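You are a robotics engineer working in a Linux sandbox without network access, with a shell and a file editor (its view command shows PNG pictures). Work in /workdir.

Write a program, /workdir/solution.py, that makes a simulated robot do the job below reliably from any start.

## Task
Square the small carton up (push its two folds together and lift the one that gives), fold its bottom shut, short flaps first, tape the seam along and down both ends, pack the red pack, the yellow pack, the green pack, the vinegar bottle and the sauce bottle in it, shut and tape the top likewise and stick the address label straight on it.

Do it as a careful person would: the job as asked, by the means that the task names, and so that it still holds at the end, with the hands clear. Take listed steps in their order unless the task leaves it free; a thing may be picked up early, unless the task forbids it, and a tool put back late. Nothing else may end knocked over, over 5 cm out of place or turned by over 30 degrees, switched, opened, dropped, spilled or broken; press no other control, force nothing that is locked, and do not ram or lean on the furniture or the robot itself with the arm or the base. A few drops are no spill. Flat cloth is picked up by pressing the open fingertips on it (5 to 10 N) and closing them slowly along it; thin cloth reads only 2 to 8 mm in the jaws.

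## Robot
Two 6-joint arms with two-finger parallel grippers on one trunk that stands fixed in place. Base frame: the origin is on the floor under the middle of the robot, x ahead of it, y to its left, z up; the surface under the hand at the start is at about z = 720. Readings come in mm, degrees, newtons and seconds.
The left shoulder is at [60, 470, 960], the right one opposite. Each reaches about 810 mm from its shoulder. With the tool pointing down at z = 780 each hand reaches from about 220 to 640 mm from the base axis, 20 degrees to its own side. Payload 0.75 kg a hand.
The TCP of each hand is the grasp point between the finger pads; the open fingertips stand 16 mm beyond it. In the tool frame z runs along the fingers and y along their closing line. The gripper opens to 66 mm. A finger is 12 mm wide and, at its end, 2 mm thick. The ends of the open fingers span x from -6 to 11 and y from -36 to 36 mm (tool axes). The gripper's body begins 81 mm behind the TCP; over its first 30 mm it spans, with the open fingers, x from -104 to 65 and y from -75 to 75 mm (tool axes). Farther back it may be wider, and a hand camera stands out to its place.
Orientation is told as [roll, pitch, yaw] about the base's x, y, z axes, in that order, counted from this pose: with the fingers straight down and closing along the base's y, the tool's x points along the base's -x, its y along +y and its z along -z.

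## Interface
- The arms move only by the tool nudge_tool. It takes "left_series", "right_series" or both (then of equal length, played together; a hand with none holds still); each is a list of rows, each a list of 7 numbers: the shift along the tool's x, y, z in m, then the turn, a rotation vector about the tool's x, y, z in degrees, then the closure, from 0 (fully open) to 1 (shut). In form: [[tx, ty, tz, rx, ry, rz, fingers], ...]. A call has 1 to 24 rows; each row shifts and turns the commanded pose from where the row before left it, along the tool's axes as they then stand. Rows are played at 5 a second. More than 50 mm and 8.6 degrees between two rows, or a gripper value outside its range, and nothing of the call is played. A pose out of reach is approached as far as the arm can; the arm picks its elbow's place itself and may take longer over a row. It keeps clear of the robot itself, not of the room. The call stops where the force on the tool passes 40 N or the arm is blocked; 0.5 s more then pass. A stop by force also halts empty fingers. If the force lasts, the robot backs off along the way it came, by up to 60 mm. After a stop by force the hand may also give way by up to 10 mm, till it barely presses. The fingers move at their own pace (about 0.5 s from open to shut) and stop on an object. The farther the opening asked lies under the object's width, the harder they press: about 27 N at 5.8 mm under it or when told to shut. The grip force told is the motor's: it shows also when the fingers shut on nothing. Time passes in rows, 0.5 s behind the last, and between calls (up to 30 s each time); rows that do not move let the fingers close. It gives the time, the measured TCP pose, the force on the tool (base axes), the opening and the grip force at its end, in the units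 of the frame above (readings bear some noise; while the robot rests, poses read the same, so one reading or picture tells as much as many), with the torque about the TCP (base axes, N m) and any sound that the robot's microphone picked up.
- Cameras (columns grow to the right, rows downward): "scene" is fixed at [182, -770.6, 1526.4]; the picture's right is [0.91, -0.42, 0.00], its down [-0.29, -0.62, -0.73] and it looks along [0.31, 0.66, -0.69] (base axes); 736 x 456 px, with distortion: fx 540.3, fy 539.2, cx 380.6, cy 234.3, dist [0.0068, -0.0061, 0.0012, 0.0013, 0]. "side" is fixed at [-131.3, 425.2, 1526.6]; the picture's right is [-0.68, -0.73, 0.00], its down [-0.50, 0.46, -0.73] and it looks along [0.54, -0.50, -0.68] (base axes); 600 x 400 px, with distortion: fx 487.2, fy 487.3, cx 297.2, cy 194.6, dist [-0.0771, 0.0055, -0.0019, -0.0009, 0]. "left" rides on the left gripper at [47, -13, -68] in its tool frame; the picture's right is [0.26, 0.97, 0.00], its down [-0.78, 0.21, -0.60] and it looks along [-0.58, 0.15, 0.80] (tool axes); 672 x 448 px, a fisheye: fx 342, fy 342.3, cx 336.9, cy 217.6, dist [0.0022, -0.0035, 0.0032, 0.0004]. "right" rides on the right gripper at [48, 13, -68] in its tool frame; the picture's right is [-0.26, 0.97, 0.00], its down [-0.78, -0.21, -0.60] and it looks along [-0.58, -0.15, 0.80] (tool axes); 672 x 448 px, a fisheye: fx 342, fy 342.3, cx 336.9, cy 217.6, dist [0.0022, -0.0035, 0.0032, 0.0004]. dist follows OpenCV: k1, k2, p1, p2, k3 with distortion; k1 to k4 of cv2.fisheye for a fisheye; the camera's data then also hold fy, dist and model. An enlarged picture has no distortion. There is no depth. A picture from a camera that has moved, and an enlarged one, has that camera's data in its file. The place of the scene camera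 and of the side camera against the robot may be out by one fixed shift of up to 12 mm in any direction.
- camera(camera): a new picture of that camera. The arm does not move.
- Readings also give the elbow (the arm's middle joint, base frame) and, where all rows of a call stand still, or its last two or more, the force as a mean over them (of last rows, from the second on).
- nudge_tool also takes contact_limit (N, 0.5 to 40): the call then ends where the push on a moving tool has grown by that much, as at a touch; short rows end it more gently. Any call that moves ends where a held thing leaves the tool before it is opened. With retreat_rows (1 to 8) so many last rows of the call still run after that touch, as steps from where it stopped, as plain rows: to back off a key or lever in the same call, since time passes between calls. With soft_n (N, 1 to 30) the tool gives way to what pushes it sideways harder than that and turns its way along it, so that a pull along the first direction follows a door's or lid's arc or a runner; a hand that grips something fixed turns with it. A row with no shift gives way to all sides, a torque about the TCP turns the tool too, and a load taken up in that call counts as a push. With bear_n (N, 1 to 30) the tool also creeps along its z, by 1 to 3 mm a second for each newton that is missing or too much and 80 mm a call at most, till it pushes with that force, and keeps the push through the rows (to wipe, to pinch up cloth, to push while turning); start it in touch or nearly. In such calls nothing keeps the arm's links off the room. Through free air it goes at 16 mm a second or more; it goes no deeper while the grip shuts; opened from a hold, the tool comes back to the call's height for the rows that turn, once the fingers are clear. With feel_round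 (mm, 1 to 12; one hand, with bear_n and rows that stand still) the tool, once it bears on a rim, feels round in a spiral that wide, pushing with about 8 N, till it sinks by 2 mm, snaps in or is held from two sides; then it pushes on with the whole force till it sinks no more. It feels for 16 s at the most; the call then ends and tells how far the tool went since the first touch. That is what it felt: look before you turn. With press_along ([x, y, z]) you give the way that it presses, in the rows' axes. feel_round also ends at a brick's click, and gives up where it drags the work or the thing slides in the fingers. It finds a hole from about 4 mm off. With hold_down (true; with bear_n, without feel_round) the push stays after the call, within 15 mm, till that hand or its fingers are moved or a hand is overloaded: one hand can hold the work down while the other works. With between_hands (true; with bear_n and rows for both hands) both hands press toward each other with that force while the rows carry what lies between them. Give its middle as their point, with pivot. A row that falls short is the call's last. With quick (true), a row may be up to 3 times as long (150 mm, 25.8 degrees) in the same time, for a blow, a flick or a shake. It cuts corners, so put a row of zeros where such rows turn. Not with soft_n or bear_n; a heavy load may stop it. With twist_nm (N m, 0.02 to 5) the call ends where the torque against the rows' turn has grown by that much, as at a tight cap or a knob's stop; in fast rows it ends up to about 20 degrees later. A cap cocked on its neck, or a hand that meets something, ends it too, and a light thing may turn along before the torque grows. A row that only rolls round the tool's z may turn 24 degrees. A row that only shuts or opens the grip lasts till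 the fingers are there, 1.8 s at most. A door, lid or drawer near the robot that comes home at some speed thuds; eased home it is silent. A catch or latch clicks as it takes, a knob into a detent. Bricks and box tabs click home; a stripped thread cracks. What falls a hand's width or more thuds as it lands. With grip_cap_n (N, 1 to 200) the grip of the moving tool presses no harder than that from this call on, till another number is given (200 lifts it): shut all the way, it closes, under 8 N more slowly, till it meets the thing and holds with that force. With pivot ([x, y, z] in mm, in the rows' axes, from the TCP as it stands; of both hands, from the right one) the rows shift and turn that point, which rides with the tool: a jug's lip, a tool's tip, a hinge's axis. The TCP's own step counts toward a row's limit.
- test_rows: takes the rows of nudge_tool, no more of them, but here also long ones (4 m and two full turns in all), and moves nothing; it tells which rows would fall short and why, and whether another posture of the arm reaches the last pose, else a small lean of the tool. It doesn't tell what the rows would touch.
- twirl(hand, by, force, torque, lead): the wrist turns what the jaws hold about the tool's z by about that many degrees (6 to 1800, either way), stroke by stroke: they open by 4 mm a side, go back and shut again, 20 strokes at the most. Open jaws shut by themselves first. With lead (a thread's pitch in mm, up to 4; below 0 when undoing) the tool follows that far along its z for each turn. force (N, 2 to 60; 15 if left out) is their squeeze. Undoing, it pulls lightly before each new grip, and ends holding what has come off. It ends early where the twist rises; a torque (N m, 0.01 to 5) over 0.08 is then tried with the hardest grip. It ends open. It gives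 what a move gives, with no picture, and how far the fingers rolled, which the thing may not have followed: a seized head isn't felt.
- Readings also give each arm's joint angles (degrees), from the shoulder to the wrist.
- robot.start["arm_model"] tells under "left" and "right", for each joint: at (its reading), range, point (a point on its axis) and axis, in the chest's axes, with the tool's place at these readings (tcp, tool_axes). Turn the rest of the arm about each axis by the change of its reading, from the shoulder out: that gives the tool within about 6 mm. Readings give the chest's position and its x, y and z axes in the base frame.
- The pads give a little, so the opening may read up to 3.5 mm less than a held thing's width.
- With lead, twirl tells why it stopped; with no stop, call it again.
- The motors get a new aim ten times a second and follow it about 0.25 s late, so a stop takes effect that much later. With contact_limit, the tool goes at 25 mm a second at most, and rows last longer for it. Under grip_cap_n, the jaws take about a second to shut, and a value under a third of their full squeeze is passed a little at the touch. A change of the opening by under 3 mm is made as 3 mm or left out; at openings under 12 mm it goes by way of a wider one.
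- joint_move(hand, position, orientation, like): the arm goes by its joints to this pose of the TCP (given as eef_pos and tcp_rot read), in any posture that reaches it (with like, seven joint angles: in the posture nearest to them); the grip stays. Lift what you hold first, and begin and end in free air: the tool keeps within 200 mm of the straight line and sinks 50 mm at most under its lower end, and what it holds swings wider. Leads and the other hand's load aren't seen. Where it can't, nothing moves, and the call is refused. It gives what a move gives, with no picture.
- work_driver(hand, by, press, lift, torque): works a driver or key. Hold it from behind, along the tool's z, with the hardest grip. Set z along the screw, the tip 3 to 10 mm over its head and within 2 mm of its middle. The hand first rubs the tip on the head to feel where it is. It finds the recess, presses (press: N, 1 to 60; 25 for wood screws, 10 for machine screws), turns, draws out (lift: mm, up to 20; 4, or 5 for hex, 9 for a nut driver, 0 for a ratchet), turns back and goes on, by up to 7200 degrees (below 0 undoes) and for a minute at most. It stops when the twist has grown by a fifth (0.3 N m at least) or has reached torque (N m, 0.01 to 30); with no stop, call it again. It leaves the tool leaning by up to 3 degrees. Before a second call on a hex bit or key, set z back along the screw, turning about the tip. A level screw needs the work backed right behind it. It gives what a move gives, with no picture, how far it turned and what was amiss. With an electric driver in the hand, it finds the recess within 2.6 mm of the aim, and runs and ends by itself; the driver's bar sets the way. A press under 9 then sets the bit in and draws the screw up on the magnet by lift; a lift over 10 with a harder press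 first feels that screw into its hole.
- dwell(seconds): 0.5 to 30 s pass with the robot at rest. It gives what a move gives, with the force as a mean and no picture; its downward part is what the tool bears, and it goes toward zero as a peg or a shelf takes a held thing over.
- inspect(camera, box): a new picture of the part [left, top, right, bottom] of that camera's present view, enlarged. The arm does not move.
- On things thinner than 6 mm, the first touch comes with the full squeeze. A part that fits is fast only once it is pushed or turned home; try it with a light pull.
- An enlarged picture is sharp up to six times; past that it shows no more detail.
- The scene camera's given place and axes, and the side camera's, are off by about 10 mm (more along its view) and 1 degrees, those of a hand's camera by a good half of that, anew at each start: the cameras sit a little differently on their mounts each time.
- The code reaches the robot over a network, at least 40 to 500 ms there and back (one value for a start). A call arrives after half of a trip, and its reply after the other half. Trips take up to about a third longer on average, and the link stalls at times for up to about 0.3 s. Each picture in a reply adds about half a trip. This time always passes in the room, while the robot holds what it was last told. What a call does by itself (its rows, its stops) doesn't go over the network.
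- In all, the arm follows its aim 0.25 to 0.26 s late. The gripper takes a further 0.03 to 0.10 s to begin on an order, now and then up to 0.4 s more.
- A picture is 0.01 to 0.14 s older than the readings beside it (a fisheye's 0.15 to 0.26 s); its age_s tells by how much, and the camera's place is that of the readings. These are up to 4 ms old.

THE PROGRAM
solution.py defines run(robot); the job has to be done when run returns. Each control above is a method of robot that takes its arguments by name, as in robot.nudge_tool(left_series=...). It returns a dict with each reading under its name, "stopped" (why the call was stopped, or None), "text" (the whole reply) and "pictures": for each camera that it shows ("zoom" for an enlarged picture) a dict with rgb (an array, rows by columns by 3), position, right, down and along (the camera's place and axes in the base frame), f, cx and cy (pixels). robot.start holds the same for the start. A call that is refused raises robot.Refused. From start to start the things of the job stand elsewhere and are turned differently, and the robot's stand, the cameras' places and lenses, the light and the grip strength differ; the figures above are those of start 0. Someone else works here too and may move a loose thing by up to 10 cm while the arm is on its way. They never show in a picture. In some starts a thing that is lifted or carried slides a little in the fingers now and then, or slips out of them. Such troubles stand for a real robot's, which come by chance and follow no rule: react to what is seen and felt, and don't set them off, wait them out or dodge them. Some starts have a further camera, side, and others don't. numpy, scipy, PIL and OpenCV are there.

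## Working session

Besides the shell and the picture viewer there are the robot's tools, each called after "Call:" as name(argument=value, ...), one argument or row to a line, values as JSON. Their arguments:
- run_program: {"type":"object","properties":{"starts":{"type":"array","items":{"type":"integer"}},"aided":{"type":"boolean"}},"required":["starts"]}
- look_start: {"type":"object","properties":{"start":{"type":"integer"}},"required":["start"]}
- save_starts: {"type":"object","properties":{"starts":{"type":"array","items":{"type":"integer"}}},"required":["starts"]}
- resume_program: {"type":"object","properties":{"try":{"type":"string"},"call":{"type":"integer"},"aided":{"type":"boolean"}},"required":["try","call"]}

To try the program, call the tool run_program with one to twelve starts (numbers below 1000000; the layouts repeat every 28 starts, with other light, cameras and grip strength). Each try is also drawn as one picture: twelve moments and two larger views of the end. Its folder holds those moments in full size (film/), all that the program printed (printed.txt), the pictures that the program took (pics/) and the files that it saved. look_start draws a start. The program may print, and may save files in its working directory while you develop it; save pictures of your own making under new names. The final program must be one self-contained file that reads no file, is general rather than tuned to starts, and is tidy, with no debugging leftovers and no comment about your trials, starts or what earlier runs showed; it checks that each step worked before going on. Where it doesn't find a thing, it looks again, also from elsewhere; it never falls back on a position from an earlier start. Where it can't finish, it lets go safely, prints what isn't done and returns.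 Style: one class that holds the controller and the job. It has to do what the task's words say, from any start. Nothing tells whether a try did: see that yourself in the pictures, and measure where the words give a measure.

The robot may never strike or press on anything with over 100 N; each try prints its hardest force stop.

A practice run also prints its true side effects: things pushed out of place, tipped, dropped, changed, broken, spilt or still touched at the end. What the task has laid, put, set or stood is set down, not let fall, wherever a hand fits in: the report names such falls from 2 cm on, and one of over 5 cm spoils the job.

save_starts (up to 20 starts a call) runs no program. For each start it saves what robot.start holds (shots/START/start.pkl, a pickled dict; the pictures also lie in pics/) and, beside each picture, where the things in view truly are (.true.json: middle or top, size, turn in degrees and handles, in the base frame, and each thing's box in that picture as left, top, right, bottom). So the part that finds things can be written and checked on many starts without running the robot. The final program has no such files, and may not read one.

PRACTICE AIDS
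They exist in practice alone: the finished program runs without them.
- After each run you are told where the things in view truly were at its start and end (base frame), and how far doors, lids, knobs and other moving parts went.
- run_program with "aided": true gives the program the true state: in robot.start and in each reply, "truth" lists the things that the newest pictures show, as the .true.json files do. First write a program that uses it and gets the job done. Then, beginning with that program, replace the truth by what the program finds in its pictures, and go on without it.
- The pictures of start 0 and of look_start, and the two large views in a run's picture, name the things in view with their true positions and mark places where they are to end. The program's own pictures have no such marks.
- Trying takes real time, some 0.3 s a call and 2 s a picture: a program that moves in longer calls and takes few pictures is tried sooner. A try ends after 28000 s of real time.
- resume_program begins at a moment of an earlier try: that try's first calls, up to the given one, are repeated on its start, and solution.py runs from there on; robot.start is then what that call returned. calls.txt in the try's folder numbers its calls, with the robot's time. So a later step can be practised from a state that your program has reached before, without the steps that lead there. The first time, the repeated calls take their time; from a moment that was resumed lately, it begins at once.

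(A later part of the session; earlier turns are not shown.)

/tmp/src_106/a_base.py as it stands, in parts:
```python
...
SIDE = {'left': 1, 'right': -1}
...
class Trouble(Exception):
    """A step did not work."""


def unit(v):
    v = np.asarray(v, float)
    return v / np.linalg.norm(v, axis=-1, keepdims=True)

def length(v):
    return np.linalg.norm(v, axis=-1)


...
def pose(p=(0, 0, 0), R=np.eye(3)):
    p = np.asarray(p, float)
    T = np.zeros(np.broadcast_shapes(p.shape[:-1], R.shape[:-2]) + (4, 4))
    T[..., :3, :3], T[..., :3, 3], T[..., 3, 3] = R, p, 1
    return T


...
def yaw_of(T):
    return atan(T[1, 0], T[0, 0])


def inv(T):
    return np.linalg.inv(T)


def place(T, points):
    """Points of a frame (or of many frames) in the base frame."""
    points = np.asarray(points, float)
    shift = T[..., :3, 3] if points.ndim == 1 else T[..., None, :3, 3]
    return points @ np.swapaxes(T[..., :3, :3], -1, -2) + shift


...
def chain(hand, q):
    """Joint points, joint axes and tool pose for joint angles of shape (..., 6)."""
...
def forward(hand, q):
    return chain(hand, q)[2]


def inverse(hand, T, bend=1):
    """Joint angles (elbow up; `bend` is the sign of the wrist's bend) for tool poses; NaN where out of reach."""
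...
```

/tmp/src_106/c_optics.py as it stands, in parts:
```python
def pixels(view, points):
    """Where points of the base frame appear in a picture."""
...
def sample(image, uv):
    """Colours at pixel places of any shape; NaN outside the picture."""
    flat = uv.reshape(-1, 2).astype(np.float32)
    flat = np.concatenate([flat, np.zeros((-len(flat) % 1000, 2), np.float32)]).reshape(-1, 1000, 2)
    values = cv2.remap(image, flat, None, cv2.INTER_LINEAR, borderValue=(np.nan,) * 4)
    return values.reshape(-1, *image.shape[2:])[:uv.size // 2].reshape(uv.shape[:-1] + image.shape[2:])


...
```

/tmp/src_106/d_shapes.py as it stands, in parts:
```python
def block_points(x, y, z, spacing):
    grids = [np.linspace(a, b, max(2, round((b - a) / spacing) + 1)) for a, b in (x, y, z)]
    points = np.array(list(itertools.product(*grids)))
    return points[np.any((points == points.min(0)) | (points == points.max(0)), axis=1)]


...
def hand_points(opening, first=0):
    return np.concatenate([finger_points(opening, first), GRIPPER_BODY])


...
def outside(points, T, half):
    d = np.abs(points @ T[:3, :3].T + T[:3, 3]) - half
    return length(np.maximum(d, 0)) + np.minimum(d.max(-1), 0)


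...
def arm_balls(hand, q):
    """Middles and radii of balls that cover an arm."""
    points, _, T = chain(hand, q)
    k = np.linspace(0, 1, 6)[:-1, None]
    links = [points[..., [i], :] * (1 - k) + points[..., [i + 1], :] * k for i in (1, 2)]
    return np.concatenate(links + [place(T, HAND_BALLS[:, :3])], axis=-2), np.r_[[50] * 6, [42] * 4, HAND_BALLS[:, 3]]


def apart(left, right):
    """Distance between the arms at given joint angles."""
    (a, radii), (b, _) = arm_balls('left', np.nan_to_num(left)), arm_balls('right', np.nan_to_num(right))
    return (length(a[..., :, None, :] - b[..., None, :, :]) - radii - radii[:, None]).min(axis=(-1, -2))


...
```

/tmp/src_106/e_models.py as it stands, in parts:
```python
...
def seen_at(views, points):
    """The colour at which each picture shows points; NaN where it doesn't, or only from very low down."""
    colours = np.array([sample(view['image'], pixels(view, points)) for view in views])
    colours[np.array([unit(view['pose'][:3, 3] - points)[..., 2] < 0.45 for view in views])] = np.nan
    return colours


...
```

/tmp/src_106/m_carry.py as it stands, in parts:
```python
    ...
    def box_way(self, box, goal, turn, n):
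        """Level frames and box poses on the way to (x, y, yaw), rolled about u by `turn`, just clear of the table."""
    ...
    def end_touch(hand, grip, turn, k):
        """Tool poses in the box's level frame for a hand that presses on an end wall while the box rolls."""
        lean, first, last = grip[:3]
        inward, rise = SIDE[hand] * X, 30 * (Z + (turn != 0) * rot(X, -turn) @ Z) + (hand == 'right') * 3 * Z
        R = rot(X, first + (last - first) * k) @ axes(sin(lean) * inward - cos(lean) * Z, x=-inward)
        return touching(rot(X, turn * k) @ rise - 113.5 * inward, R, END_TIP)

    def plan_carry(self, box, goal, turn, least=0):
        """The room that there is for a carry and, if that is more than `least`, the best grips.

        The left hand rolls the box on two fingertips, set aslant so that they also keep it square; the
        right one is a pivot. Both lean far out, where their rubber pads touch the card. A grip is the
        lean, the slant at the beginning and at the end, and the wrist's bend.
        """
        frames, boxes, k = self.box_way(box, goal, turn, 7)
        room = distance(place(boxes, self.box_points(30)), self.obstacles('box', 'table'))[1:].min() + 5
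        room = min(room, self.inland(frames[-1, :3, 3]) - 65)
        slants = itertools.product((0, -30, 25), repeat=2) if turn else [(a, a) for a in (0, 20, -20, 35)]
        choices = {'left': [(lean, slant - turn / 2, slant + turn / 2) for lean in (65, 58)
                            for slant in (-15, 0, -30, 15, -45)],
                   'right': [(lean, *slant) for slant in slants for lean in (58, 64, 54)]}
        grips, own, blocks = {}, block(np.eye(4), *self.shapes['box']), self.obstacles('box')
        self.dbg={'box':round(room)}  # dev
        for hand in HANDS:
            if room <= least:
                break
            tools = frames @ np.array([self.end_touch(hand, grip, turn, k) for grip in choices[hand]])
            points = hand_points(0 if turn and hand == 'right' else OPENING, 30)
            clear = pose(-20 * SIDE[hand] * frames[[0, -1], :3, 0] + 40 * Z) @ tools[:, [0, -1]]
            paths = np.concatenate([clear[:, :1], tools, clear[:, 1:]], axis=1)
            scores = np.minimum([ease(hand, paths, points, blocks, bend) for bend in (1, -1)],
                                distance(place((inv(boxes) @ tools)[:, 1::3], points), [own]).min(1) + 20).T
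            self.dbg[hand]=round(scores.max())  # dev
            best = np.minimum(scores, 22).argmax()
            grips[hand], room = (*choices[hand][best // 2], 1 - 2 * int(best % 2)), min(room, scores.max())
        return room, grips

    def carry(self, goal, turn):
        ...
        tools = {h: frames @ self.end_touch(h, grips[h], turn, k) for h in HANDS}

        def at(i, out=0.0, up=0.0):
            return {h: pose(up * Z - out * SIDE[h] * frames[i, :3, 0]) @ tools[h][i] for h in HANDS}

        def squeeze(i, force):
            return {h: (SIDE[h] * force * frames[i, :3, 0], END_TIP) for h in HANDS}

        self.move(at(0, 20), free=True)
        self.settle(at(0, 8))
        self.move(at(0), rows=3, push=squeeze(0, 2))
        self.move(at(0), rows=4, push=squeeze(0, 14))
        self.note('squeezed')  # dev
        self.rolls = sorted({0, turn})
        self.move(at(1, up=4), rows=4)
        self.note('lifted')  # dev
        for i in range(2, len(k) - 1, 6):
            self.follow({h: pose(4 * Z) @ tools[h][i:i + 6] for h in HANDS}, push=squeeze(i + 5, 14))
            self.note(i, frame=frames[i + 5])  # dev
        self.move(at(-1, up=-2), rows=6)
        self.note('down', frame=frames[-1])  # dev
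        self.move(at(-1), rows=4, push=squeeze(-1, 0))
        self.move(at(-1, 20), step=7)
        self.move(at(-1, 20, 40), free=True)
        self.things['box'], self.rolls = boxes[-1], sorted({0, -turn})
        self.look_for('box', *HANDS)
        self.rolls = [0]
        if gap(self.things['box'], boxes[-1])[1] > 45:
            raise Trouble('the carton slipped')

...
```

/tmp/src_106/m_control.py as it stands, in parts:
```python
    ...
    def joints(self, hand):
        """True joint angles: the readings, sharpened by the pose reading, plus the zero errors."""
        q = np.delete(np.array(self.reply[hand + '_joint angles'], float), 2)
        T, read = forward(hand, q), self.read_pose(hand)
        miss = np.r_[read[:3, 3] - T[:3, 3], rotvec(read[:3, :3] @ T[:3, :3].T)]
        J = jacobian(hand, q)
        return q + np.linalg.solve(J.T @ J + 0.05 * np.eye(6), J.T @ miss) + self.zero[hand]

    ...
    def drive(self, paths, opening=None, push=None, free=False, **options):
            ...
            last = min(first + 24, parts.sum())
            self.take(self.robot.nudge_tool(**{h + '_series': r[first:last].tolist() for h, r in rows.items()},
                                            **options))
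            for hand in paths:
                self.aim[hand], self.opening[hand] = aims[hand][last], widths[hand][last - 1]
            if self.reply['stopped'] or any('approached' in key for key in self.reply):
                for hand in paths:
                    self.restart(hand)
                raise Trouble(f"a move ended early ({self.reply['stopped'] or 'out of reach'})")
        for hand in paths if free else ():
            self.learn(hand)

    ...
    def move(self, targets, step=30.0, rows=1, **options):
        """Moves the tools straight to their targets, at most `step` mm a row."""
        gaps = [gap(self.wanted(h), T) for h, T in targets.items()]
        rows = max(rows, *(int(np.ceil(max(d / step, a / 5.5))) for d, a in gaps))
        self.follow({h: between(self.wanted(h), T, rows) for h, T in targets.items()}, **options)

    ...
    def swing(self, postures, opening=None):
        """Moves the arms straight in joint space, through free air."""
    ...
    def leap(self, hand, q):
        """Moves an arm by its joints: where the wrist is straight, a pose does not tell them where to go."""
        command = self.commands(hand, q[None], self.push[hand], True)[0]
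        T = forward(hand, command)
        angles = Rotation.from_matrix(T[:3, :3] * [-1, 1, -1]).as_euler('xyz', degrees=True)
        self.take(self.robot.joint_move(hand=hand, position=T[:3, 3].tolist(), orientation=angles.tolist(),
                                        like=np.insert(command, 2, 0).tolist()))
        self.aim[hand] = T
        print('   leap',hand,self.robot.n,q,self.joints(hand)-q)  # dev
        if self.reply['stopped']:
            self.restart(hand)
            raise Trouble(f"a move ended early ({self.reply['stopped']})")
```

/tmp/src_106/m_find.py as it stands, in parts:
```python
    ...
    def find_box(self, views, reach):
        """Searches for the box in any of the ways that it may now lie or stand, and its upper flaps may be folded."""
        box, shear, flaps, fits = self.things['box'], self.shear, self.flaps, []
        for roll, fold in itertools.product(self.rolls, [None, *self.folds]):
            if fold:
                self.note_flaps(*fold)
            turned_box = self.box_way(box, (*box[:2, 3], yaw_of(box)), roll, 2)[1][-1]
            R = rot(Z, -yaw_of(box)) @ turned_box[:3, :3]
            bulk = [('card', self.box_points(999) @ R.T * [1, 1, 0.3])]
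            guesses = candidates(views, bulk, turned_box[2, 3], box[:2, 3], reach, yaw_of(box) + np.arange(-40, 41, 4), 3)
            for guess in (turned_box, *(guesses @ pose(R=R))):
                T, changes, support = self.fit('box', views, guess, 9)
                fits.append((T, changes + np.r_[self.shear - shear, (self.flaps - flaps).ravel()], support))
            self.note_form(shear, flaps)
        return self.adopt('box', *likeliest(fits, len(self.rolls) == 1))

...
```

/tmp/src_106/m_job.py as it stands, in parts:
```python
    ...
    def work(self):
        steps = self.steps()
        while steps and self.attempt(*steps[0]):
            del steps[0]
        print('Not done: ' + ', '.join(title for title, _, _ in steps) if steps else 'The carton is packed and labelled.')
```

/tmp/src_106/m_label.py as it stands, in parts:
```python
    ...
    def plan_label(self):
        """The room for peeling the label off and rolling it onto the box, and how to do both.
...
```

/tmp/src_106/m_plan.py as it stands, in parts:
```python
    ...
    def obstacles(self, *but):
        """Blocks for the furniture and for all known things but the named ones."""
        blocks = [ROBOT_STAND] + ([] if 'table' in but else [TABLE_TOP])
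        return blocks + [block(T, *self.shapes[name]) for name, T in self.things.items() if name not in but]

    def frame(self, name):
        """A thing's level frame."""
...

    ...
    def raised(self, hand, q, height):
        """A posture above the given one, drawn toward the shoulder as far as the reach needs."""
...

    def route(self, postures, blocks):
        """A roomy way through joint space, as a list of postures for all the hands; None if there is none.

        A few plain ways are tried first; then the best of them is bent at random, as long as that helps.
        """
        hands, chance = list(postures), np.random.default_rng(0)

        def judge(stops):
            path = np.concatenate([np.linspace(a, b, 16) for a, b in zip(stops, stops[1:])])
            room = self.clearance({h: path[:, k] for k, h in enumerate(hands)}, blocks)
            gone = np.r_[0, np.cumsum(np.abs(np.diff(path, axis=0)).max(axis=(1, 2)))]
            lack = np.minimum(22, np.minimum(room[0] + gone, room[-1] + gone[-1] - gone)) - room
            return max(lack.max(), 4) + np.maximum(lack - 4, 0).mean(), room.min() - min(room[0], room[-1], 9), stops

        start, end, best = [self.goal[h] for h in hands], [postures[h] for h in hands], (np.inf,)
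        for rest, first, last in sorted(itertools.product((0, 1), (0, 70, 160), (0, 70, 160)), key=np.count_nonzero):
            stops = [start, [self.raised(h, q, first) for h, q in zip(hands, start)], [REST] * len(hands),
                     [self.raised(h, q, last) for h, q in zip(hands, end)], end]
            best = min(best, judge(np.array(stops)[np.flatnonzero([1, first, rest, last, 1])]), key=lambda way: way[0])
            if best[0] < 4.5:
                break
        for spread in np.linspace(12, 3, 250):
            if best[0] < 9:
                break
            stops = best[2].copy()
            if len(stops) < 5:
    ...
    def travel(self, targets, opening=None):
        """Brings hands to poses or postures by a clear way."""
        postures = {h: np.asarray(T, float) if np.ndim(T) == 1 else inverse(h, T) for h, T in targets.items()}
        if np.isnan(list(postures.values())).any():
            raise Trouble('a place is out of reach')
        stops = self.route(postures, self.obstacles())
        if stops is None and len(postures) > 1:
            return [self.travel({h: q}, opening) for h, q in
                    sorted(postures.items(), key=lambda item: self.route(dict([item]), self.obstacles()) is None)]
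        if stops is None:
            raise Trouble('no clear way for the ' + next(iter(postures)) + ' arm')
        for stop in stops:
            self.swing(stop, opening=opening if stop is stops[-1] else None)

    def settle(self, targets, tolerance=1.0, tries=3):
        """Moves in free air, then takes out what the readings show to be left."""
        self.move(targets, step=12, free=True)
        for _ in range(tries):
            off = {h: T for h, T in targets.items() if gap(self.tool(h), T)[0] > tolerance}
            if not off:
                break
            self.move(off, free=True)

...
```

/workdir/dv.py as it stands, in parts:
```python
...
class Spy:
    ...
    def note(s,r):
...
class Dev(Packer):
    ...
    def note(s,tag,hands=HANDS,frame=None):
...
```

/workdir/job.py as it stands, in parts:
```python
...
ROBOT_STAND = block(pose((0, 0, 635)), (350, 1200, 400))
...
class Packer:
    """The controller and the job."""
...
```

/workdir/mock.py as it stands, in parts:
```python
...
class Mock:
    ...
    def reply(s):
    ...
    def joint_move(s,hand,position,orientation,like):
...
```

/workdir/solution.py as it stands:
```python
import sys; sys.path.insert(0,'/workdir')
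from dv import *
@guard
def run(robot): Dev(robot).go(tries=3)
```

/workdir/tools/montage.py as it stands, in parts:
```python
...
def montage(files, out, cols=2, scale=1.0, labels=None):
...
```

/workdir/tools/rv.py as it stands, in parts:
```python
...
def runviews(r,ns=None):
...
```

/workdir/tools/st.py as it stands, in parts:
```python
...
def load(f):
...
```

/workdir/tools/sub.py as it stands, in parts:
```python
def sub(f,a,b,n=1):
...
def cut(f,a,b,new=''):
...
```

```bash
cd /workdir && sed -n 390,431p runs/106_start163/log.txt | cut -c1-220 | grep -v '^  File\|^    [a-z~^]' ; echo; sed -n 410,419p runs/106_start195/log.txt | cut -c1-260; echo; sed -n 151,180p runs/106_start177/log.txt | cut -c1-250; cat src/d_shapes.py
```

```text
== 13 sticking the label on call 1048 t 1467 cpu 111
   saw label [1051, 1054] 0.45 at [ 459 -470  793] -94 moved [-0.  -0.5  1.5] -0.1 err [ 5.8  2.2 -1.9] 0.6
label (0, 1, 25, 16, 44)
   leap right 1056 [  5.7  -9.3 155.8  23.5 -18.5 -97.5] [ 0.  -0.5  0.2  0.8  0.4 -1.3]
   saw label [1061] 0.51 at [ 460 -470  792] -94 moved [ 0.9  0.3 -0.8] 0.2 err [ 6.8  2.5 -2.7] 0.8
      1067 shut [ 2.  -6.7 14.7] yaw -1 tilt 5 [795.0, 820.0] r e[ 1.1 -1.2  1.4] w0.2
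      1073 off [ -0.6 -54.   90.7] yaw 0 tilt 45 [844.0, 921.0] r e[-1.7 -0.4  3.4] w0.2
Traceback (most recent call last):
Refused: it found no way there; nothing moved
   at call 1077 in _answer < call < g < leap < swing < travel < lay_label < stick_label
Trouble in sticking the label on: it found no way there; nothing moved
   SHORT 1078 right hand out of reach, approached as far as the arm can row 3 (row 3: joint 4 at its end (1 is at the shoulder); short by 4.0 mm and 1.0 degrees)
While letting go: a move ended early (out of reach)
   leap right 1082 [ 16.9 -31.1 116.6 129.8  11.1  71.1] [ 0.1  0.1 -0.1  0.2  0.5 -0.3]
   saw box [1087, 1088] 0.30 at [ 383 -164  787] -38 moved [-2.7  3.6 -2.9] 1.0 err [ 1.3  3.1 -3.4] 1.6 sh 0 [90 90 90 90 90 90 90 90] | btf:90 fbf:90 ftf:90 lbf:90 ltf:90 lw:88 rtf:90

== 13 sticking the label on call 1088 t 1510 cpu 107
   saw label [1091, 1094] 0.38 at [ 532 -359  799] -101 moved [0.4 0.1 1.3] 0.2 err [3.6 6.6 4.2] 0.6
label (0, -1, 20, 16, 32)
   saw label [1100] 0.46 at [ 531 -362  799] -101 moved [-0.2 -2.3 -0.6] 0.0 err [3.5 4.3 3.6] 0.6
      1103 shut [ 4.5 -0.6  5.4] yaw -1 tilt 3 [795.0, 814.0] r e[-0.6  2.5 -0.3] w0.0
      1109 off [  2.6 -46.9  84.4] yaw -1 tilt 39 [850.0, 916.0] r e[-1.2  1.1  1.2] w0.0
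   SHORT 1110 right hand out of reach, approached as far as the arm can row 11 (row 11: the arm would meet the other arm; short by 14.0 mm and 3.0 degrees)
   at call 1110 in drive < swing < travel < lay_label < stick_label
Trouble in sticking the label on: a move ended early (out of reach)
   saw box [1119, 1120] 0.30 at [ 428 -131  793] -42 moved [ 0.8  0.1 -1.2] 0.8 err [-0.9  5.4  3.3] 2.2 sh 0 [90 90 90 90 90 90 90 90] | btf:90 ftf:90 lbf:90 ltf:90 lw:89 rtf:90 rw:89

== 5 turning the carton upright call 351 t 616 cpu 67
station [370. -70. -36.] 7
carry [412.2 -87.3 -80. ] -90 11 {'left': (65, 30.0, -60.0, -1), 'right': (54, 0, 0, 1)}
   leap left 353 [ 86.2  11.9  96.8  61.1 -14.7 -52.3] [-0.1 -0.1  0.3 -0.1  0.1  0.1]
   saw box [357, 358] 0.31 at [ 336 -106  868] -43 moved [ 2.  -1.4 -0.5] -0.1 err [5.1 3.2 4.1] -0.1 sh 0 [-2 -1  2  1 90 90 90 90] | bbf:90 fbf:90 lbf:90 lw:90 rbf:90 rw:90
      365 squeezed l e[ 0.9 -1.  -0.6] F[-18  -4  -2] r e[ 1.8  0.8 -0.8] F[17 -2  2] | bbf:90 fbf:90 lbf:90 lw:90 rbf:90 rw:90 c[281, -166, 864] -43 90
      366 lifted l e[ 1.1 -2.5  2.5] F[-12   0   4] r e[ 1.7  0.1 -0.3] F[12  1  4] | bbf:90 fbf:90 lbf:90 lw:90 rbf:90 rw:90 c[282, -166, 883] -44 90
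      367 2 l e[-1.2  0.5 -2.5] F[-7 -4 -3] r e[-0.4  0.   0.1] F[15  7 -2] | bbf:90 fbf:90 lbf:90 lw:90 rbf:90 rw:90 c[295, -148, 931] -52 112
      368 8 l e[-2.1 -0.9 -1.3] F[-16  -1   0] r e[-0.7  0.4  0.9] F[14  6 -2] | bbf:90 fbf:90 lbf:90 lw:90 rbf:90 rw:90 c[322, -125, 951] -62 135
      369 14 l e[-0.3 -2.8 -1.2] F[-17  -4   1] r e[0.7 1.3 3.2] F[12  1  1] | bbf:90 fbf:90 lbf:90 lw:90 rbf:90 rw:90 c[362, -105, 939] -71 157
      370 20 l e[ 0.  -3.  -0.1] F[-16  -5   2] r e[0.9 0.7 2.6] F[14  2  0] | fbf:90 lbf:90 lw:90 rbf:90 rw:90 c[407, -91, 896] -80 179
      371 down l e[-0.9  0.1  2.8] F[-18  -3   4] r e[0.3 1.2 3.5] F[13 -1  3] | fbf:90 lbf:90 lw:90 rbf:90 rw:90 c[409, -90, 876] -81 180
   leap left 376 [ 32.6  35.8  81.  -10.8  15.3  47. ] [ 0.2  0.1  0.  -0.6  0.1  0.8]
   saw box [379, 380] 0.35 at [415 -84 800] -80 moved [3.  2.9 2.3] -0.4 err [4.2 5.6 0.3] 0.6 sh 0 [-1 -3  1  1 90 90 90 90] | fbf:90 ftf:1 lbf:90 lw:90 rbf:90 rw:90
carry [370. -70. -36.] -90 7 {'left': (58, 45.0, -45.0, -1), 'right': (54, 0, 25, 1)}
   leap left 382 [ 51.5  13.9 120.   -1.8 -15.1 -39.8] [ 0.1  0.  -0.2  0.9  0.2 -1.1]
   saw box [386, 387] 0.30 at [414 -84 803] -80 moved [-0.9  0.1  2.7] 0.5 err [3.3 5.8 3. ] 1.2 sh 0 [-1 -4  2  1 90 90 90 90] | ftf:1 lbf:90 lw:90 rbf:90 rw:90
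      394 squeezed l e[1.1 2.4 1.9] F[-19   5   2] r e[ 3.  -0.4 -0.7] F[15 -1  1] | ftf:1 lbf:90 lw:90 rbf:90 rw:90 c[413, -90, 876] -81 180
      395 lifted l e[ 0.5 -0.1  2.1] F[-9 -5 -2] r e[2.  1.  0.2] F[14 -5  0] | ftf:1 lbf:90 lw:90 rbf:90 rw:90 c[412, -88, 895] -81 179
      396 2 l e[ 0.4 -0.8 -1.3] F[-11   0  -5] r e[ 2.  -0.   2.2] F[11 -5  0] | fbf:90 ftf:1 lbf:90 lw:90 rbf:90 rw:90 c[429, -74, 910] -70 157
      397 8 l e[-0.  -2.1  2. ] F[-7 -1 -5] r e[ 2.  -0.9  3.6] F[10 -6 -1] | fbf:90 ftf:1 lbf:90 lw:90 rbf:90 rw:90 c[436, -53, 900] -58 135
      398 14 l e[ 1.  -0.4  4.3] F[-10   0   0] r e[ 2.9 -1.   3.6] F[ 9 -6  0] | fbf:90 ftf:1 lbf:90 lw:90 rbf:90 rw:90 c[432, -31, 867] -48 113
      399 20 l e[ 0.7 -0.1  3.9] F[-10   0   1] r e[ 2.8 -2.5  3.4] F[ 8 -7  0] | fbf:90 ftf:1 lbf:90 lw:90 rbf:90 rw:90 c[414, -14, 812] -36 91
      400 down l e[ 0.8 -0.7  5.9] F[-19   4   8] r e[2.4 1.2 5.6] F[12 -4  2] | fbf:90 ftf:1 lbf:90 lw:90 rbf:90 rw:90 c[414, -12, 792] -35 90
   SHORT 402 left hand out of reach, approached as far as the arm can row 3 (row 3: the arm would meet the robot's body; short by 6.0 mm and 0.0 degrees)
   at call 402 in drive < follow < move < carry < shift_box < stand_box < <lambda>
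Trouble in turning the carton upright: a move ended early (out of reach)
   leap left 407 [ 44.8   2.3 123.4   1.   16.8  38.3] [ 0.1 -0.2  0.2 -0.5  0.1  0.3]
   MISS box [413, 414] 0.14 at [378 -59 799] -36 moved [-36.   25.1  -4.2] 43.5 err [-35.7 -47.2  83.9] -1.4 sh 0 [-1 -4  2  1 90 90 90 90] | btf:1 ftf:1 lw:90 rw:90
   MISS box [414, 417, 418] 0.11 at [357 -96 789] -34 moved [-57.8 -11.5 -14.2] 45.6 err [-15.3 -21.7  -1.1] 0.8 sh 0 [-1 -4  2  1 90 90 90 90] | btf:1 ftf:1 lbf:90 lw:90 rw:90


def block_points(x, y, z, spacing):
    grids = [np.linspace(a, b, max(2, round((b - a) / spacing) + 1)) for a, b in (x, y, z)]
    points = np.array(list(itertools.product(*grids)))
    return points[np.any((points == points.min(0)) | (points == points.max(0)), axis=1)]


GRIPPER_BODY = np.concatenate([block_points((-22, 22), (-77, 77), (-102, -75), 24),
                               block_points((-104, -58), (-23, 23), (-140, -97), 24),
                               block_points((42, 65), (-26, 26), (-98, -66), 26),
                               block_points((-33, 33), (-33, 33), (-225, -110), 33)])
GUN_POINTS = np.concatenate([block_points((-153, -22), (-29, -5), (14, 44), 30),
                             block_points((110, 153), (-62, -15), (0, 58), 30),
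                             [(40 + 55 * cos(a), 7.5 + 55 * sin(a), z) for a in range(0, 360, 30) for z in (0, 56)]])


def finger_points(opening, first=0):
    """Points on the fingers' edges (tool frame), from `first` mm behind their ends."""
    back = np.array([d for d in (0, 8, 18, 30, 45, 60, 75, 90) if d >= first], float)
    wide, thick = np.minimum(0.21 * back, 15), np.minimum(1.5 + 0.43 * back, 32)
    return np.concatenate([np.column_stack([x, side * (opening / 2 + y + 0 * back), 16 - back])
                           for x in (-3 - wide, 9 + wide) for y in (0, thick) for side in (1, -1)])


def hand_points(opening, first=0):
    return np.concatenate([finger_points(opening, first), GRIPPER_BODY])


def block(T, size, middle=(0, 0, 0)):
    """An obstacle: a block of the given size about a point of a frame."""
    return inv(T @ pose(middle)), np.array(size, float) / 2


def outside(points, T, half):
    d = np.abs(points @ T[:3, :3].T + T[:3, 3]) - half
    return length(np.maximum(d, 0)) + np.minimum(d.max(-1), 0)


def distance(points, blocks, most=60.0):
    """Least distance of points (..., n, 3) from the blocks, if under `most`; below zero inside."""
    least, middle = np.full(points.shape[:-2], most), points.mean(-2)
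    radius = length(points - middle[..., None, :]).max(-1)
    for each in blocks:
        close = outside(middle, *each) - radius < least
        least[close] = np.minimum(least[close], outside(points[close], *each).min(-1))
    return least


def joint_room(q):
    """Degrees left to a joint limit or a straight wrist, or mm to full stretch, for each path (..., n, 6)."""
    reach = (UPPER_ARM + FOREARM) * (1 - cos(np.maximum(q[..., 2] - atan(ELBOW_OFFSET, UPPER_ARM), 0) / 2))
    room = np.minimum(q - LOW, HIGH - q).min(-1)
    room = np.min([room, np.abs(q[..., 4]) - 8, reach - 3], axis=0).min(-1)
    if q.shape[-2] > 1:
        room = np.minimum(room, 100 - np.abs(np.diff(q, axis=-2)).max(axis=(-1, -2)))
    return np.nan_to_num(room, nan=-99)


TABLE_TOP = block(pose((600, 0, TABLE - 50)), (1000, 2000, 100))
ROBOT_STAND = block(pose((0, 0, 635)), (350, 1200, 400))
HAND_BALLS = np.array([[0, 0, -190, 40], [0, 0, -140, 38], [0, 0, -90, 30], [0, 52, -88, 30], [0, -52, -88, 30],
                       [-80, 0, -118, 36], [52, 0, -82, 28], [0, 36, -45, 26], [0, -36, -45, 26], [3, 0, 0, 22]])


def arm_balls(hand, q):
    """Middles and radii of balls that cover an arm."""
    points, _, T = chain(hand, q)
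    k = np.linspace(0, 1, 6)[:-1, None]
    links = [points[..., [i], :] * (1 - k) + points[..., [i + 1], :] * k for i in (1, 2)]
    return np.concatenate(links + [place(T, HAND_BALLS[:, :3])], axis=-2), np.r_[[50] * 6, [42] * 4, HAND_BALLS[:, 3]]


def apart(left, right):
    """Distance between the arms at given joint angles."""
    (a, radii), (b, _) = arm_balls('left', np.nan_to_num(left)), arm_balls('right', np.nan_to_num(right))
    return (length(a[..., :, None, :] - b[..., None, :, :]) - radii - radii[:, None]).min(axis=(-1, -2))


def ease(hand, poses, points, blocks, bend=1):
    """How well paths of tool poses (..., n, 4, 4) fit: the lesser of clearance and twice the joints' room."""
    poses = np.asarray(poses)
    score = np.array(2.0 * joint_room(inverse(hand, poses, bend)))
    good = score > 0
    score[good] = np.minimum(score[good], distance(place(poses[good], points), blocks).min(-1))
    return score


def touching(point, R, tip):
    """Tool pose with orientation R that puts `tip` (tool frame) at a point."""
    return pose(np.asarray(point, float) - np.einsum('...ij,...j->...i', R, np.asarray(tip, float)), R)


def spaced(poses, n=3):
    """Poses with n - 1 more between each two."""
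    return np.concatenate([poses[:1]] + [between(a, b, n) for a, b in zip(poses, poses[1:])])
```

```bash
cd /workdir && sed -n 1070,1082p runs/106_start163/calls.txt | cut -c1-300; cat > /tmp/l.py <<'E'
import sys; sys.path.insert(0,'/workdir')
from dv import *
import mock
for r in ('106_start163','106_start195','106_start143'):
    S=pickle.load(open(f'runs/{r}/s13.pkl','rb')); p=Packer(mock.Mock(0)); p.__dict__.update({k:v for k,v in S.items() if k[0]!='_'})
    room,take,lay=p.plan_label(); a=inverse('right',p.things['label']@take[0][-1],take[1]); b=inverse('right',p.frame('box')@lay[0][0],lay[1])
    print(r,'left',p.goal['left'],forward('left',p.goal['left'])[:3,3],'\n from',a,'to',b)
    p.goal['right']=a; p.held['right']=block_points((-60, 60), (-25, 25), (20, 115), 40)
    st=p.route({'right':b},p.obstacles()); Q=[a]+[s['right'] for s in st]; print(np.array(Q))
    path=np.concatenate([np.linspace(x,y,12) for x,y in zip(Q,Q[1:])]); print('apart',apart(p.goal['left'],path).round(),'\nz',forward('right',path)[:,2,3].round())
E
python3 /tmp/l.py
```

```text
1070 1499.3 s nudge_tool
1071 1501.2 s nudge_tool
1072 1502.1 s nudge_tool
1073 1502.2 s camera
1074 1507.7 s nudge_tool
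1075 1513.2 s nudge_tool
1076 1515.1 s nudge_tool
1077 1516.2 s nudge_tool
1078 1517.6 s nudge_tool
1079 1519.9 s nudge_tool
1080 1522.2 s nudge_tool
1081 1525.4 s nudge_tool
1082 1527.1 s joint_move
106_start163 left [73.5 19.4 78.4 -8.8 56.  40.4] [ 237.7  -42.1 1004.7] 
 from [   8.7  -17.4  160.2   31.2  -21.  -112.2] to [ 24.8  36.8  63.7  43.  101.3 154.5]
[[   8.7  -17.4  160.2   31.2  -21.  -112.2]
 [   8.7  -40.3  138.4  157.1  -28.5  117.6]
 [  24.8   36.8   63.7   43.   101.3  154.5]]
apart [275. 294. 330. 330. 331. 332. 333. 333. 332. 314. 282. 264. 264. 253. 239. 223. 207. 192. 181. 178. 162. 148. 152. 168.] 
z [ 913.  933.  952.  968.  983.  996. 1008. 1019. 1031. 1043. 1057. 1073. 1073. 1125. 1169. 1201. 1217. 1215. 1196. 1162. 1118. 1069. 1020.  976.]
106_start195 left [63.3 17.6 80.5  0.7 53.5 24.9] [ 301.1  -12.5 1010.1] 
 from [  38.4    7.3  139.6 -110.3   47.7 -124.4] to [  60.9   41.7   53.9  -46.6   96.1 -166.7]
[[  38.4    7.3  139.6 -110.3   47.7 -124.4]
 [  60.9   41.7   53.9  -46.6   96.1 -166.7]]
apart [231. 201. 172. 144. 118.  93.  71.  50.  24.  -1. -22. -36.] 
z [914. 935. 952. 967. 978. 985. 990. 992. 991. 988. 985. 981.]
106_start143 left [73.  16.5 84.1 -9.  52.8 40.4] [238.  -26.5 998.8] 
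 from [  23.1  -15.9  158.6 -141.3   22.1   62.8] to [ 27.3  35.6  65.4  43.8  99.1 156.1]
[[  23.1  -15.9  158.6 -141.3   22.1   62.8]
 [  25.1   21.5   58.    48.2  115.6  170.7]
 [  27.3   35.6   65.4   43.8   99.1  156.1]]
apart [235. 254. 280. 276. 266. 259. 255. 253. 225. 186. 156. 126. 126. 126. 126. 128. 130. 130. 131. 134. 138. 142. 148. 155.] 
z [ 915.  960.  993. 1011. 1015. 1008.  999.  997. 1009. 1039. 1084. 1138. 1138. 1125. 1111. 1097. 1083. 1069. 1054. 1039. 1024. 1009.  994.  978.]
```

```bash
cd /workdir && cat > /tmp/l.py <<'E'
import sys; sys.path.insert(0,'/workdir')
from dv import *
import mock
S=pickle.load(open(f'runs/106_start177/sx.pkl','rb')); p=Packer(mock.Mock(0)); p.__dict__.update({k:v for k,v in S.items() if k[0]!='_'})
print(p.zero)
box=p.things['box']; frames,boxes,k=p.box_way(box,(370,-70,-36),-90,25); T=frames@p.end_touch('left',(58,45,-45),-90,k)
for out,up in((0,0),(7,0),(14,0),(20,0),(20,40)):
    A=pose(up*Z-out*frames[-1,:3,0])@T[-1]; q=inverse('left',A,-1)
    for qq in (q,q-p.zero['left']):
        P=place(forward('left',qq),hand_points(66)); d=outside(P,*ROBOT_STAND); B,r=arm_balls('left',qq)
        print(out,up,qq,'%.0f'%d.min(),P[d.argmin()],hand_points(66)[d.argmin()],'wrist',chain('left',qq)[0][3])
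E
python3 /tmp/l.py; grep -h "robot's body\|other arm" runs/*/log.txt runs/*/printed.txt | cut -c1-200 | head; python3 tools/montage.py view/m.png 2 1.0 runs/106_start177/pics/000_scene.png runs/106_start177/film/$(ls runs/106_start177/film | sed -n 9p)
```

```text
{'left': array([-0.7, -0.4,  0.6,  0.6,  0.1,  1.2]), 'right': array([ 0.1, -0.3,  0.1,  1.1, -1.7,  4.7])}
0 0 [ 64.2  31.9 129.    5.3 -49.   47.8] 7 [179.6  85.9 840.9] [ 65. -26. -98.] wrist [193.8 193.5 899.6]
0 0 [ 64.9  32.4 128.4   4.8 -49.1  46.6] 3 [175.4  83.  838.4] [ 65. -26. -98.] wrist [191.4 189.8 898.3]
7 0 [ 64.8  31.5 130.4   6.  -49.9  47.7] 6 [173.9  90.  840.9] [ 65. -26. -98.] wrist [188.1 197.7 899.6]
7 0 [ 65.5  31.9 129.8   5.5 -50.   46.5] 3 [169.7  87.1 838.4] [ 65. -26. -98.] wrist [185.8 193.9 898.3]
14 0 [ 65.5  31.1 131.7   6.7 -50.8  47.6] 4 [179.  109.  822.5] [ 65.   0. -98.] wrist [182.4 201.8 899.6]
14 0 [ 66.2  31.5 131.1   6.2 -50.9  46.3] 1 [175.7 106.  820.4] [ 65.   0. -98.] wrist [180.2 198.1 898.3]
20 0 [ 66.   30.8 132.8   7.3 -51.6  47.5] -1 [174.2 112.5 822.5] [ 65.   0. -98.] wrist [177.6 205.3 899.6]
20 0 [ 66.7  31.2 132.2   6.8 -51.7  46.2] -4 [170.9 109.5 820.4] [ 65.   0. -98.] wrist [175.3 201.6 898.3]
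20 40 [ 66.   22.4 134.    8.2 -44.6  46.2] 14 [185.  127.4 844.2] [ 65.  26. -98.] wrist [177.6 205.3 939.6]
20 40 [ 66.7  22.9 133.4   7.6 -44.6  44.9] 11 [182.7 124.1 842.7] [ 65.  26. -98.] wrist [175.4 201.5 938.6]
    left hand out of reach, approached as far as the arm can row 2 (row 2: the arm would meet the robot's body; short by 25.0 mm and 1.0 degrees)
   SHORT 402 left hand out of reach, approached as far as the arm can row 3 (row 3: the arm would meet the robot's body; short by 6.0 mm and 0.0 degrees)
   SHORT 1110 right hand out of reach, approached as far as the arm can row 11 (row 11: the arm would meet the other arm; short by 14.0 mm and 3.0 degrees)
```

```bash
cd /workdir && python3 - <<'E'
import sys; sys.path.insert(0,'tools')
from sub import *
# carry
sub('src/m_carry.py',"""            clear = pose(-20 * SIDE[hand] * frames[[0, -1], :3, 0] + 40 * Z) @ tools[:, [0, -1]]
            paths = np.concatenate([clear[:, :1], tools, clear[:, 1:]], axis=1)
""","""            ends = [0, 0, -1, -1]
            clear = frames[ends] @ pose(np.array([(20, 0, 40), (11, 0, 0), (11, 0, 0), (20, 0, 40)]) * [-SIDE[hand], 0, 1])
            clear = clear @ inv(frames[ends]) @ tools[:, ends]
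            paths = np.concatenate([clear[:, :2], tools, clear[:, 2:]], axis=1)
""")
sub('src/m_carry.py',"self.move(at(0, 20), free=True)","self.move(at(0, 13), free=True)")
sub('src/m_carry.py',"""            self.note(i, frame=frames[i + 5])  # dev
""","""            self.note(i, frame=frames[i + 5])  # dev
            if k[i + 5] > 0.4:
                self.things['box'], self.rolls = boxes[-1], sorted({0, -turn})
""")
sub('src/m_carry.py',"""        self.move(at(-1, 20), step=7)
        self.move(at(-1, 20, 40), free=True)
        self.things['box'], self.rolls = boxes[-1], sorted({0, -turn})
""","""        self.move(at(-1, 11), step=6)
        self.move(at(-1, 20, 40), step=14, free=True)
""")
sub('src/m_find.py',"yaw_of(box) + np.arange(-40, 41, 4), 3)","yaw_of(box) + np.arange(-52, 53, 4), 3)")
# barred ways
sub('src/a_base.py','''    """A step did not work."""
''','''    """A step did not work."""


class Barred(Trouble):
    """The robot would not go the way that it was told."""
''')
sub('src/m_control.py',"""                raise Trouble(f"a move ended early ({self.reply['stopped'] or 'out of reach'})")
        for hand in paths if free""","""                if self.reply['stopped']:
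                    raise Trouble(f"a move ended early ({self.reply['stopped']})")
                raise Barred('a move fell short')
        for hand in paths if free""")
sub('src/m_control.py',"""        self.take(self.robot.joint_move(hand=hand, position=T[:3, 3].tolist(), orientation=angles.tolist(),
                                        like=np.insert(command, 2, 0).tolist()))
""","""        try:
            self.take(self.robot.joint_move(hand=hand, position=T[:3, 3].tolist(), orientation=angles.tolist(),
                                            like=np.insert(command, 2, 0).tolist()))
        except self.robot.Refused as refusal:
            self.goal[hand] = self.joints(hand)
            raise Barred(refusal) from None
""")
sub('src/m_plan.py',"def route(self, postures, blocks):","def route(self, postures, blocks, detour=0):")
sub('src/m_plan.py',"""        A few plain ways are tried first; then the best of them is bent at random, as long as that helps.
""","""        A few plain ways are tried first; then the best of them is bent at random, as long as that helps.
        Each detour number gives another way, by a posture near the resting one.
""")
sub('src/m_plan.py',"hands, chance = list(postures), np.random.default_rng(0)","hands, chance = list(postures), np.random.default_rng(detour)")
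sub('src/m_plan.py',"""        for rest, first, last in sorted(itertools.product((0, 1), (0, 70, 160), (0, 70, 160)), key=np.count_nonzero):
            stops = [start, [self.raised(h, q, first) for h, q in zip(hands, start)], [REST] * len(hands),
""","""        middle = [chance.normal(REST, 5 * detour) for _ in hands]
        for rest, first, last in sorted(itertools.product({bool(detour), True}, (0, 70, 160), (0, 70, 160)),
                                        key=np.count_nonzero):
            stops = [start, [self.raised(h, q, first) for h, q in zip(hands, start)], middle,
""")
cut('src/m_plan.py',"        stops = self.route(postures, self.obstacles())\n        if stops is None and","    def settle(","""        for detour in range(4):
            stops = self.route(postures, self.obstacles(), detour)
            if stops is None and len(postures) > 1:
                return [self.travel({h: q}, opening) for h, q in
                        sorted(postures.items(), key=lambda item: self.route(dict([item]), self.obstacles()) is None)]
            try:
                for stop in stops or ():
                    self.swing(stop, opening=opening if stop is stops[-1] else None)
            except Barred:
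                print('   BARRED',self.robot.n)  # dev
                continue
            if stops:
                return
        raise Trouble('no clear way for the ' + next(iter(postures)) + ' arm')

""")
E
cat tools/sub.py; sed -n '/def route/,/def settle/p' src/m_plan.py
```

```text
def sub(f,a,b,n=1):
    f='/workdir/'+f; s=open(f).read(); assert s.count(a)>=1,(f,a); open(f,'w').write(s.replace(a,b) if n==0 else s.replace(a,b,n))
def cut(f,a,b,new=''):
    f='/workdir/'+f; s=open(f).read(); i=s.index(a); j=s.index(b,i) if b else len(s); open(f,'w').write(s[:i]+new+s[j:])
    def route(self, postures, blocks, detour=0):
        """A roomy way through joint space, as a list of postures for all the hands; None if there is none.

        A few plain ways are tried first; then the best of them is bent at random, as long as that helps.
        Each detour number gives another way, by a posture near the resting one.
        """
        hands, chance = list(postures), np.random.default_rng(detour)

        def judge(stops):
            path = np.concatenate([np.linspace(a, b, 16) for a, b in zip(stops, stops[1:])])
            room = self.clearance({h: path[:, k] for k, h in enumerate(hands)}, blocks)
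            gone = np.r_[0, np.cumsum(np.abs(np.diff(path, axis=0)).max(axis=(1, 2)))]
            lack = np.minimum(22, np.minimum(room[0] + gone, room[-1] + gone[-1] - gone)) - room
            return max(lack.max(), 4) + np.maximum(lack - 4, 0).mean(), room.min() - min(room[0], room[-1], 9), stops

        start, end, best = [self.goal[h] for h in hands], [postures[h] for h in hands], (np.inf,)
        middle = [chance.normal(REST, 5 * detour) for _ in hands]
        for rest, first, last in sorted(itertools.product({bool(detour), True}, (0, 70, 160), (0, 70, 160)),
                                        key=np.count_nonzero):
            stops = [start, [self.raised(h, q, first) for h, q in zip(hands, start)], middle,
                     [self.raised(h, q, last) for h, q in zip(hands, end)], end]
            best = min(best, judge(np.array(stops)[np.flatnonzero([1, first, rest, last, 1])]), key=lambda way: way[0])
            if best[0] < 4.5:
                break
        for spread in np.linspace(12, 3, 250):
            if best[0] < 9:
                break
            stops = best[2].copy()
            if len(stops) < 5:
                k = chance.integers(1, len(stops))
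                stops = np.insert(stops, k, (stops[k - 1] + stops[k]) / 2, axis=0)
            k = chance.integers(1, len(stops) - 1)
            stops[k] = np.clip(chance.normal(stops[k], spread), LOW + [10, 10, 22, 10, 10, 10], HIGH - 10)
            best = min(best, judge(stops), key=lambda way: way[0])
        return [dict(zip(hands, stop)) for stop in best[2][1:]] if best[1] > -3 else None

    def travel(self, targets, opening=None):
        """Brings hands to poses or postures by a clear way."""
        postures = {h: np.asarray(T, float) if np.ndim(T) == 1 else inverse(h, T) for h, T in targets.items()}
        if np.isnan(list(postures.values())).any():
            raise Trouble('a place is out of reach')
        for detour in range(4):
            stops = self.route(postures, self.obstacles(), detour)
            if stops is None and len(postures) > 1:
                return [self.travel({h: q}, opening) for h, q in
                        sorted(postures.items(), key=lambda item: self.route(dict([item]), self.obstacles()) is None)]
            try:
                for stop in stops or ():
                    self.swing(stop, opening=opening if stop is stops[-1] else None)
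            except Barred:
                print('   BARRED',self.robot.n)  # dev
                continue
            if stops:
                return
        raise Trouble('no clear way for the ' + next(iter(postures)) + ' arm')

    def settle(self, targets, tolerance=1.0, tries=3):
```

```bash
cd /workdir && grep -n " off \| hover \| out \| free \| done " runs/106_start143/log.txt | tail -5 | cut -c1-160; python3 - <<'E'
import sys; sys.path.insert(0,'tools')
from rv import *
ims=[]
for r in ('106_start143','106_start163','106_start195','106_start148'):
    L=open(f'runs/{r}/log.txt').read().split('\n'); n=[int(l.split()[0]) for l in L if ' off [' in l or ' off r' in l][-1]
    ims.append(runviews('runs/'+r,[n])[n]['rgb'])
montage(ims,'view/m.png',2,0.8,['']*4)
E
```

```text
379:      984 off [ -1.4 -43.1  88.7] yaw 1 tilt 45 [844.0, 921.0] r e[-1.7  0.7  2.8] w0.0
380:      998 hover [ 2.6 14.6 45.4] yaw 1 tilt 53 [863.0, 951.0] l e[-0.1 -0.3 -4.1] w65.9 r e[-0.2  1.3  0.4] w0.0
382:      1012 out [ 3.  -4.6 -0.6] yaw 0 tilt 4 [859.0, 863.0] l e[ 1.3  1.4 -4.3] w40.0 r e[ 0.3 -0.2  4. ] w11.8
383:      1017 free [ 3.  -4.6 -1.6] yaw 0 tilt 0 [860.0, 861.0] l e[-0.2  0.9 -0.5] w65.9 r e[ 0.8 -0.7  4.2] w11.8
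384:      1048 done [ 2.4 -3.9 -1.6] yaw 0 tilt 0 [860.0, 860.0] l e[-0.7  3.1 -0. ] w65.9 r e[ 0.4 -0.6 -1.9] w50.0
```

View /workdir/view/m.png

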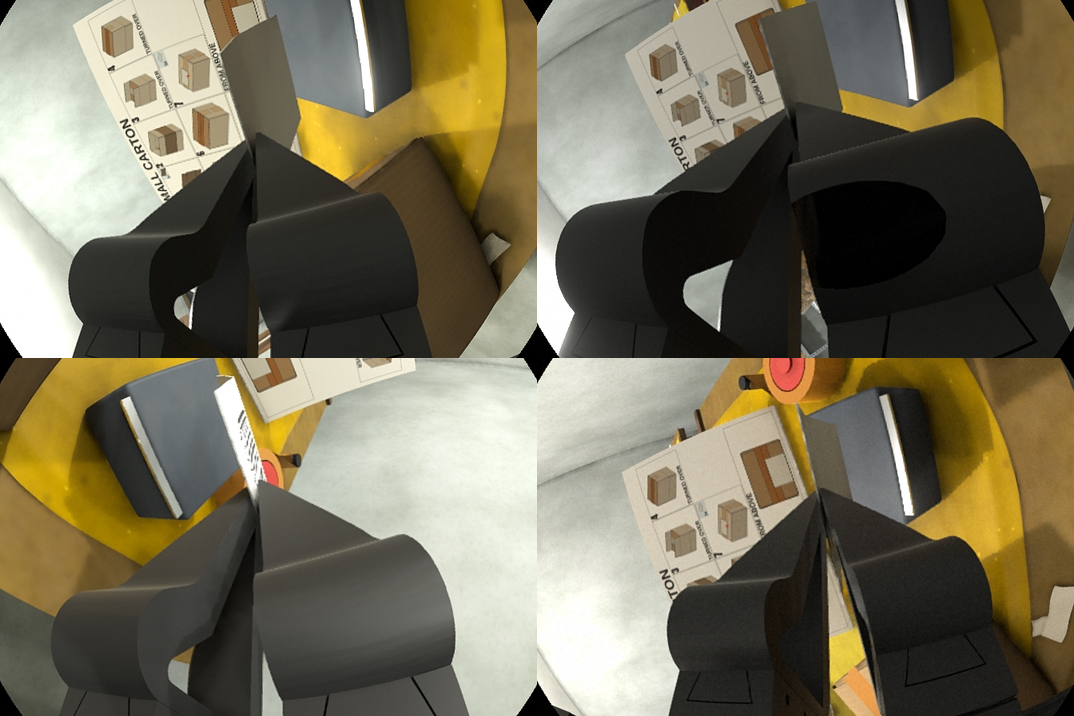

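```bash
cd /workdir && python3 - <<'E'
import sys; sys.path.insert(0,'tools')
from rv import *
ims=[]
for r in ('106_start143','106_start148'):
    S=pickle.load(open(f'runs/{r}/s13.pkl','rb')); C=S['things']['card']; V=list(runviews('runs/'+r).values())
    x,y=np.arange(-10,210,.5),np.arange(-230,230,.5); P=place(C,np.stack(np.meshgrid(x,y,[1.],indexing='ij'),-1)[:,:,0].reshape(-1,3))
    mid=place(C,(100,-150,0)); best=sorted([v for v in V if v['hand']=='right'],key=lambda v:length(v['pose'][:3,3]-mid)+2000*np.isnan(seen_at([v],place(C,[(a,b,0) for a in(40,100,160) for b in (-200,-100,0)]))[0,:,0]).mean())[:1]
    for v in best: ims.append(np.nan_to_num(sample(v['rgb'].astype('f'),pixels(v,P))).reshape(len(x),len(y),3)[::-1,::-1].astype(np.uint8))
montage(ims,'view/m.png',1,1.0,['']*4)
E
```

```text
(no output)
```

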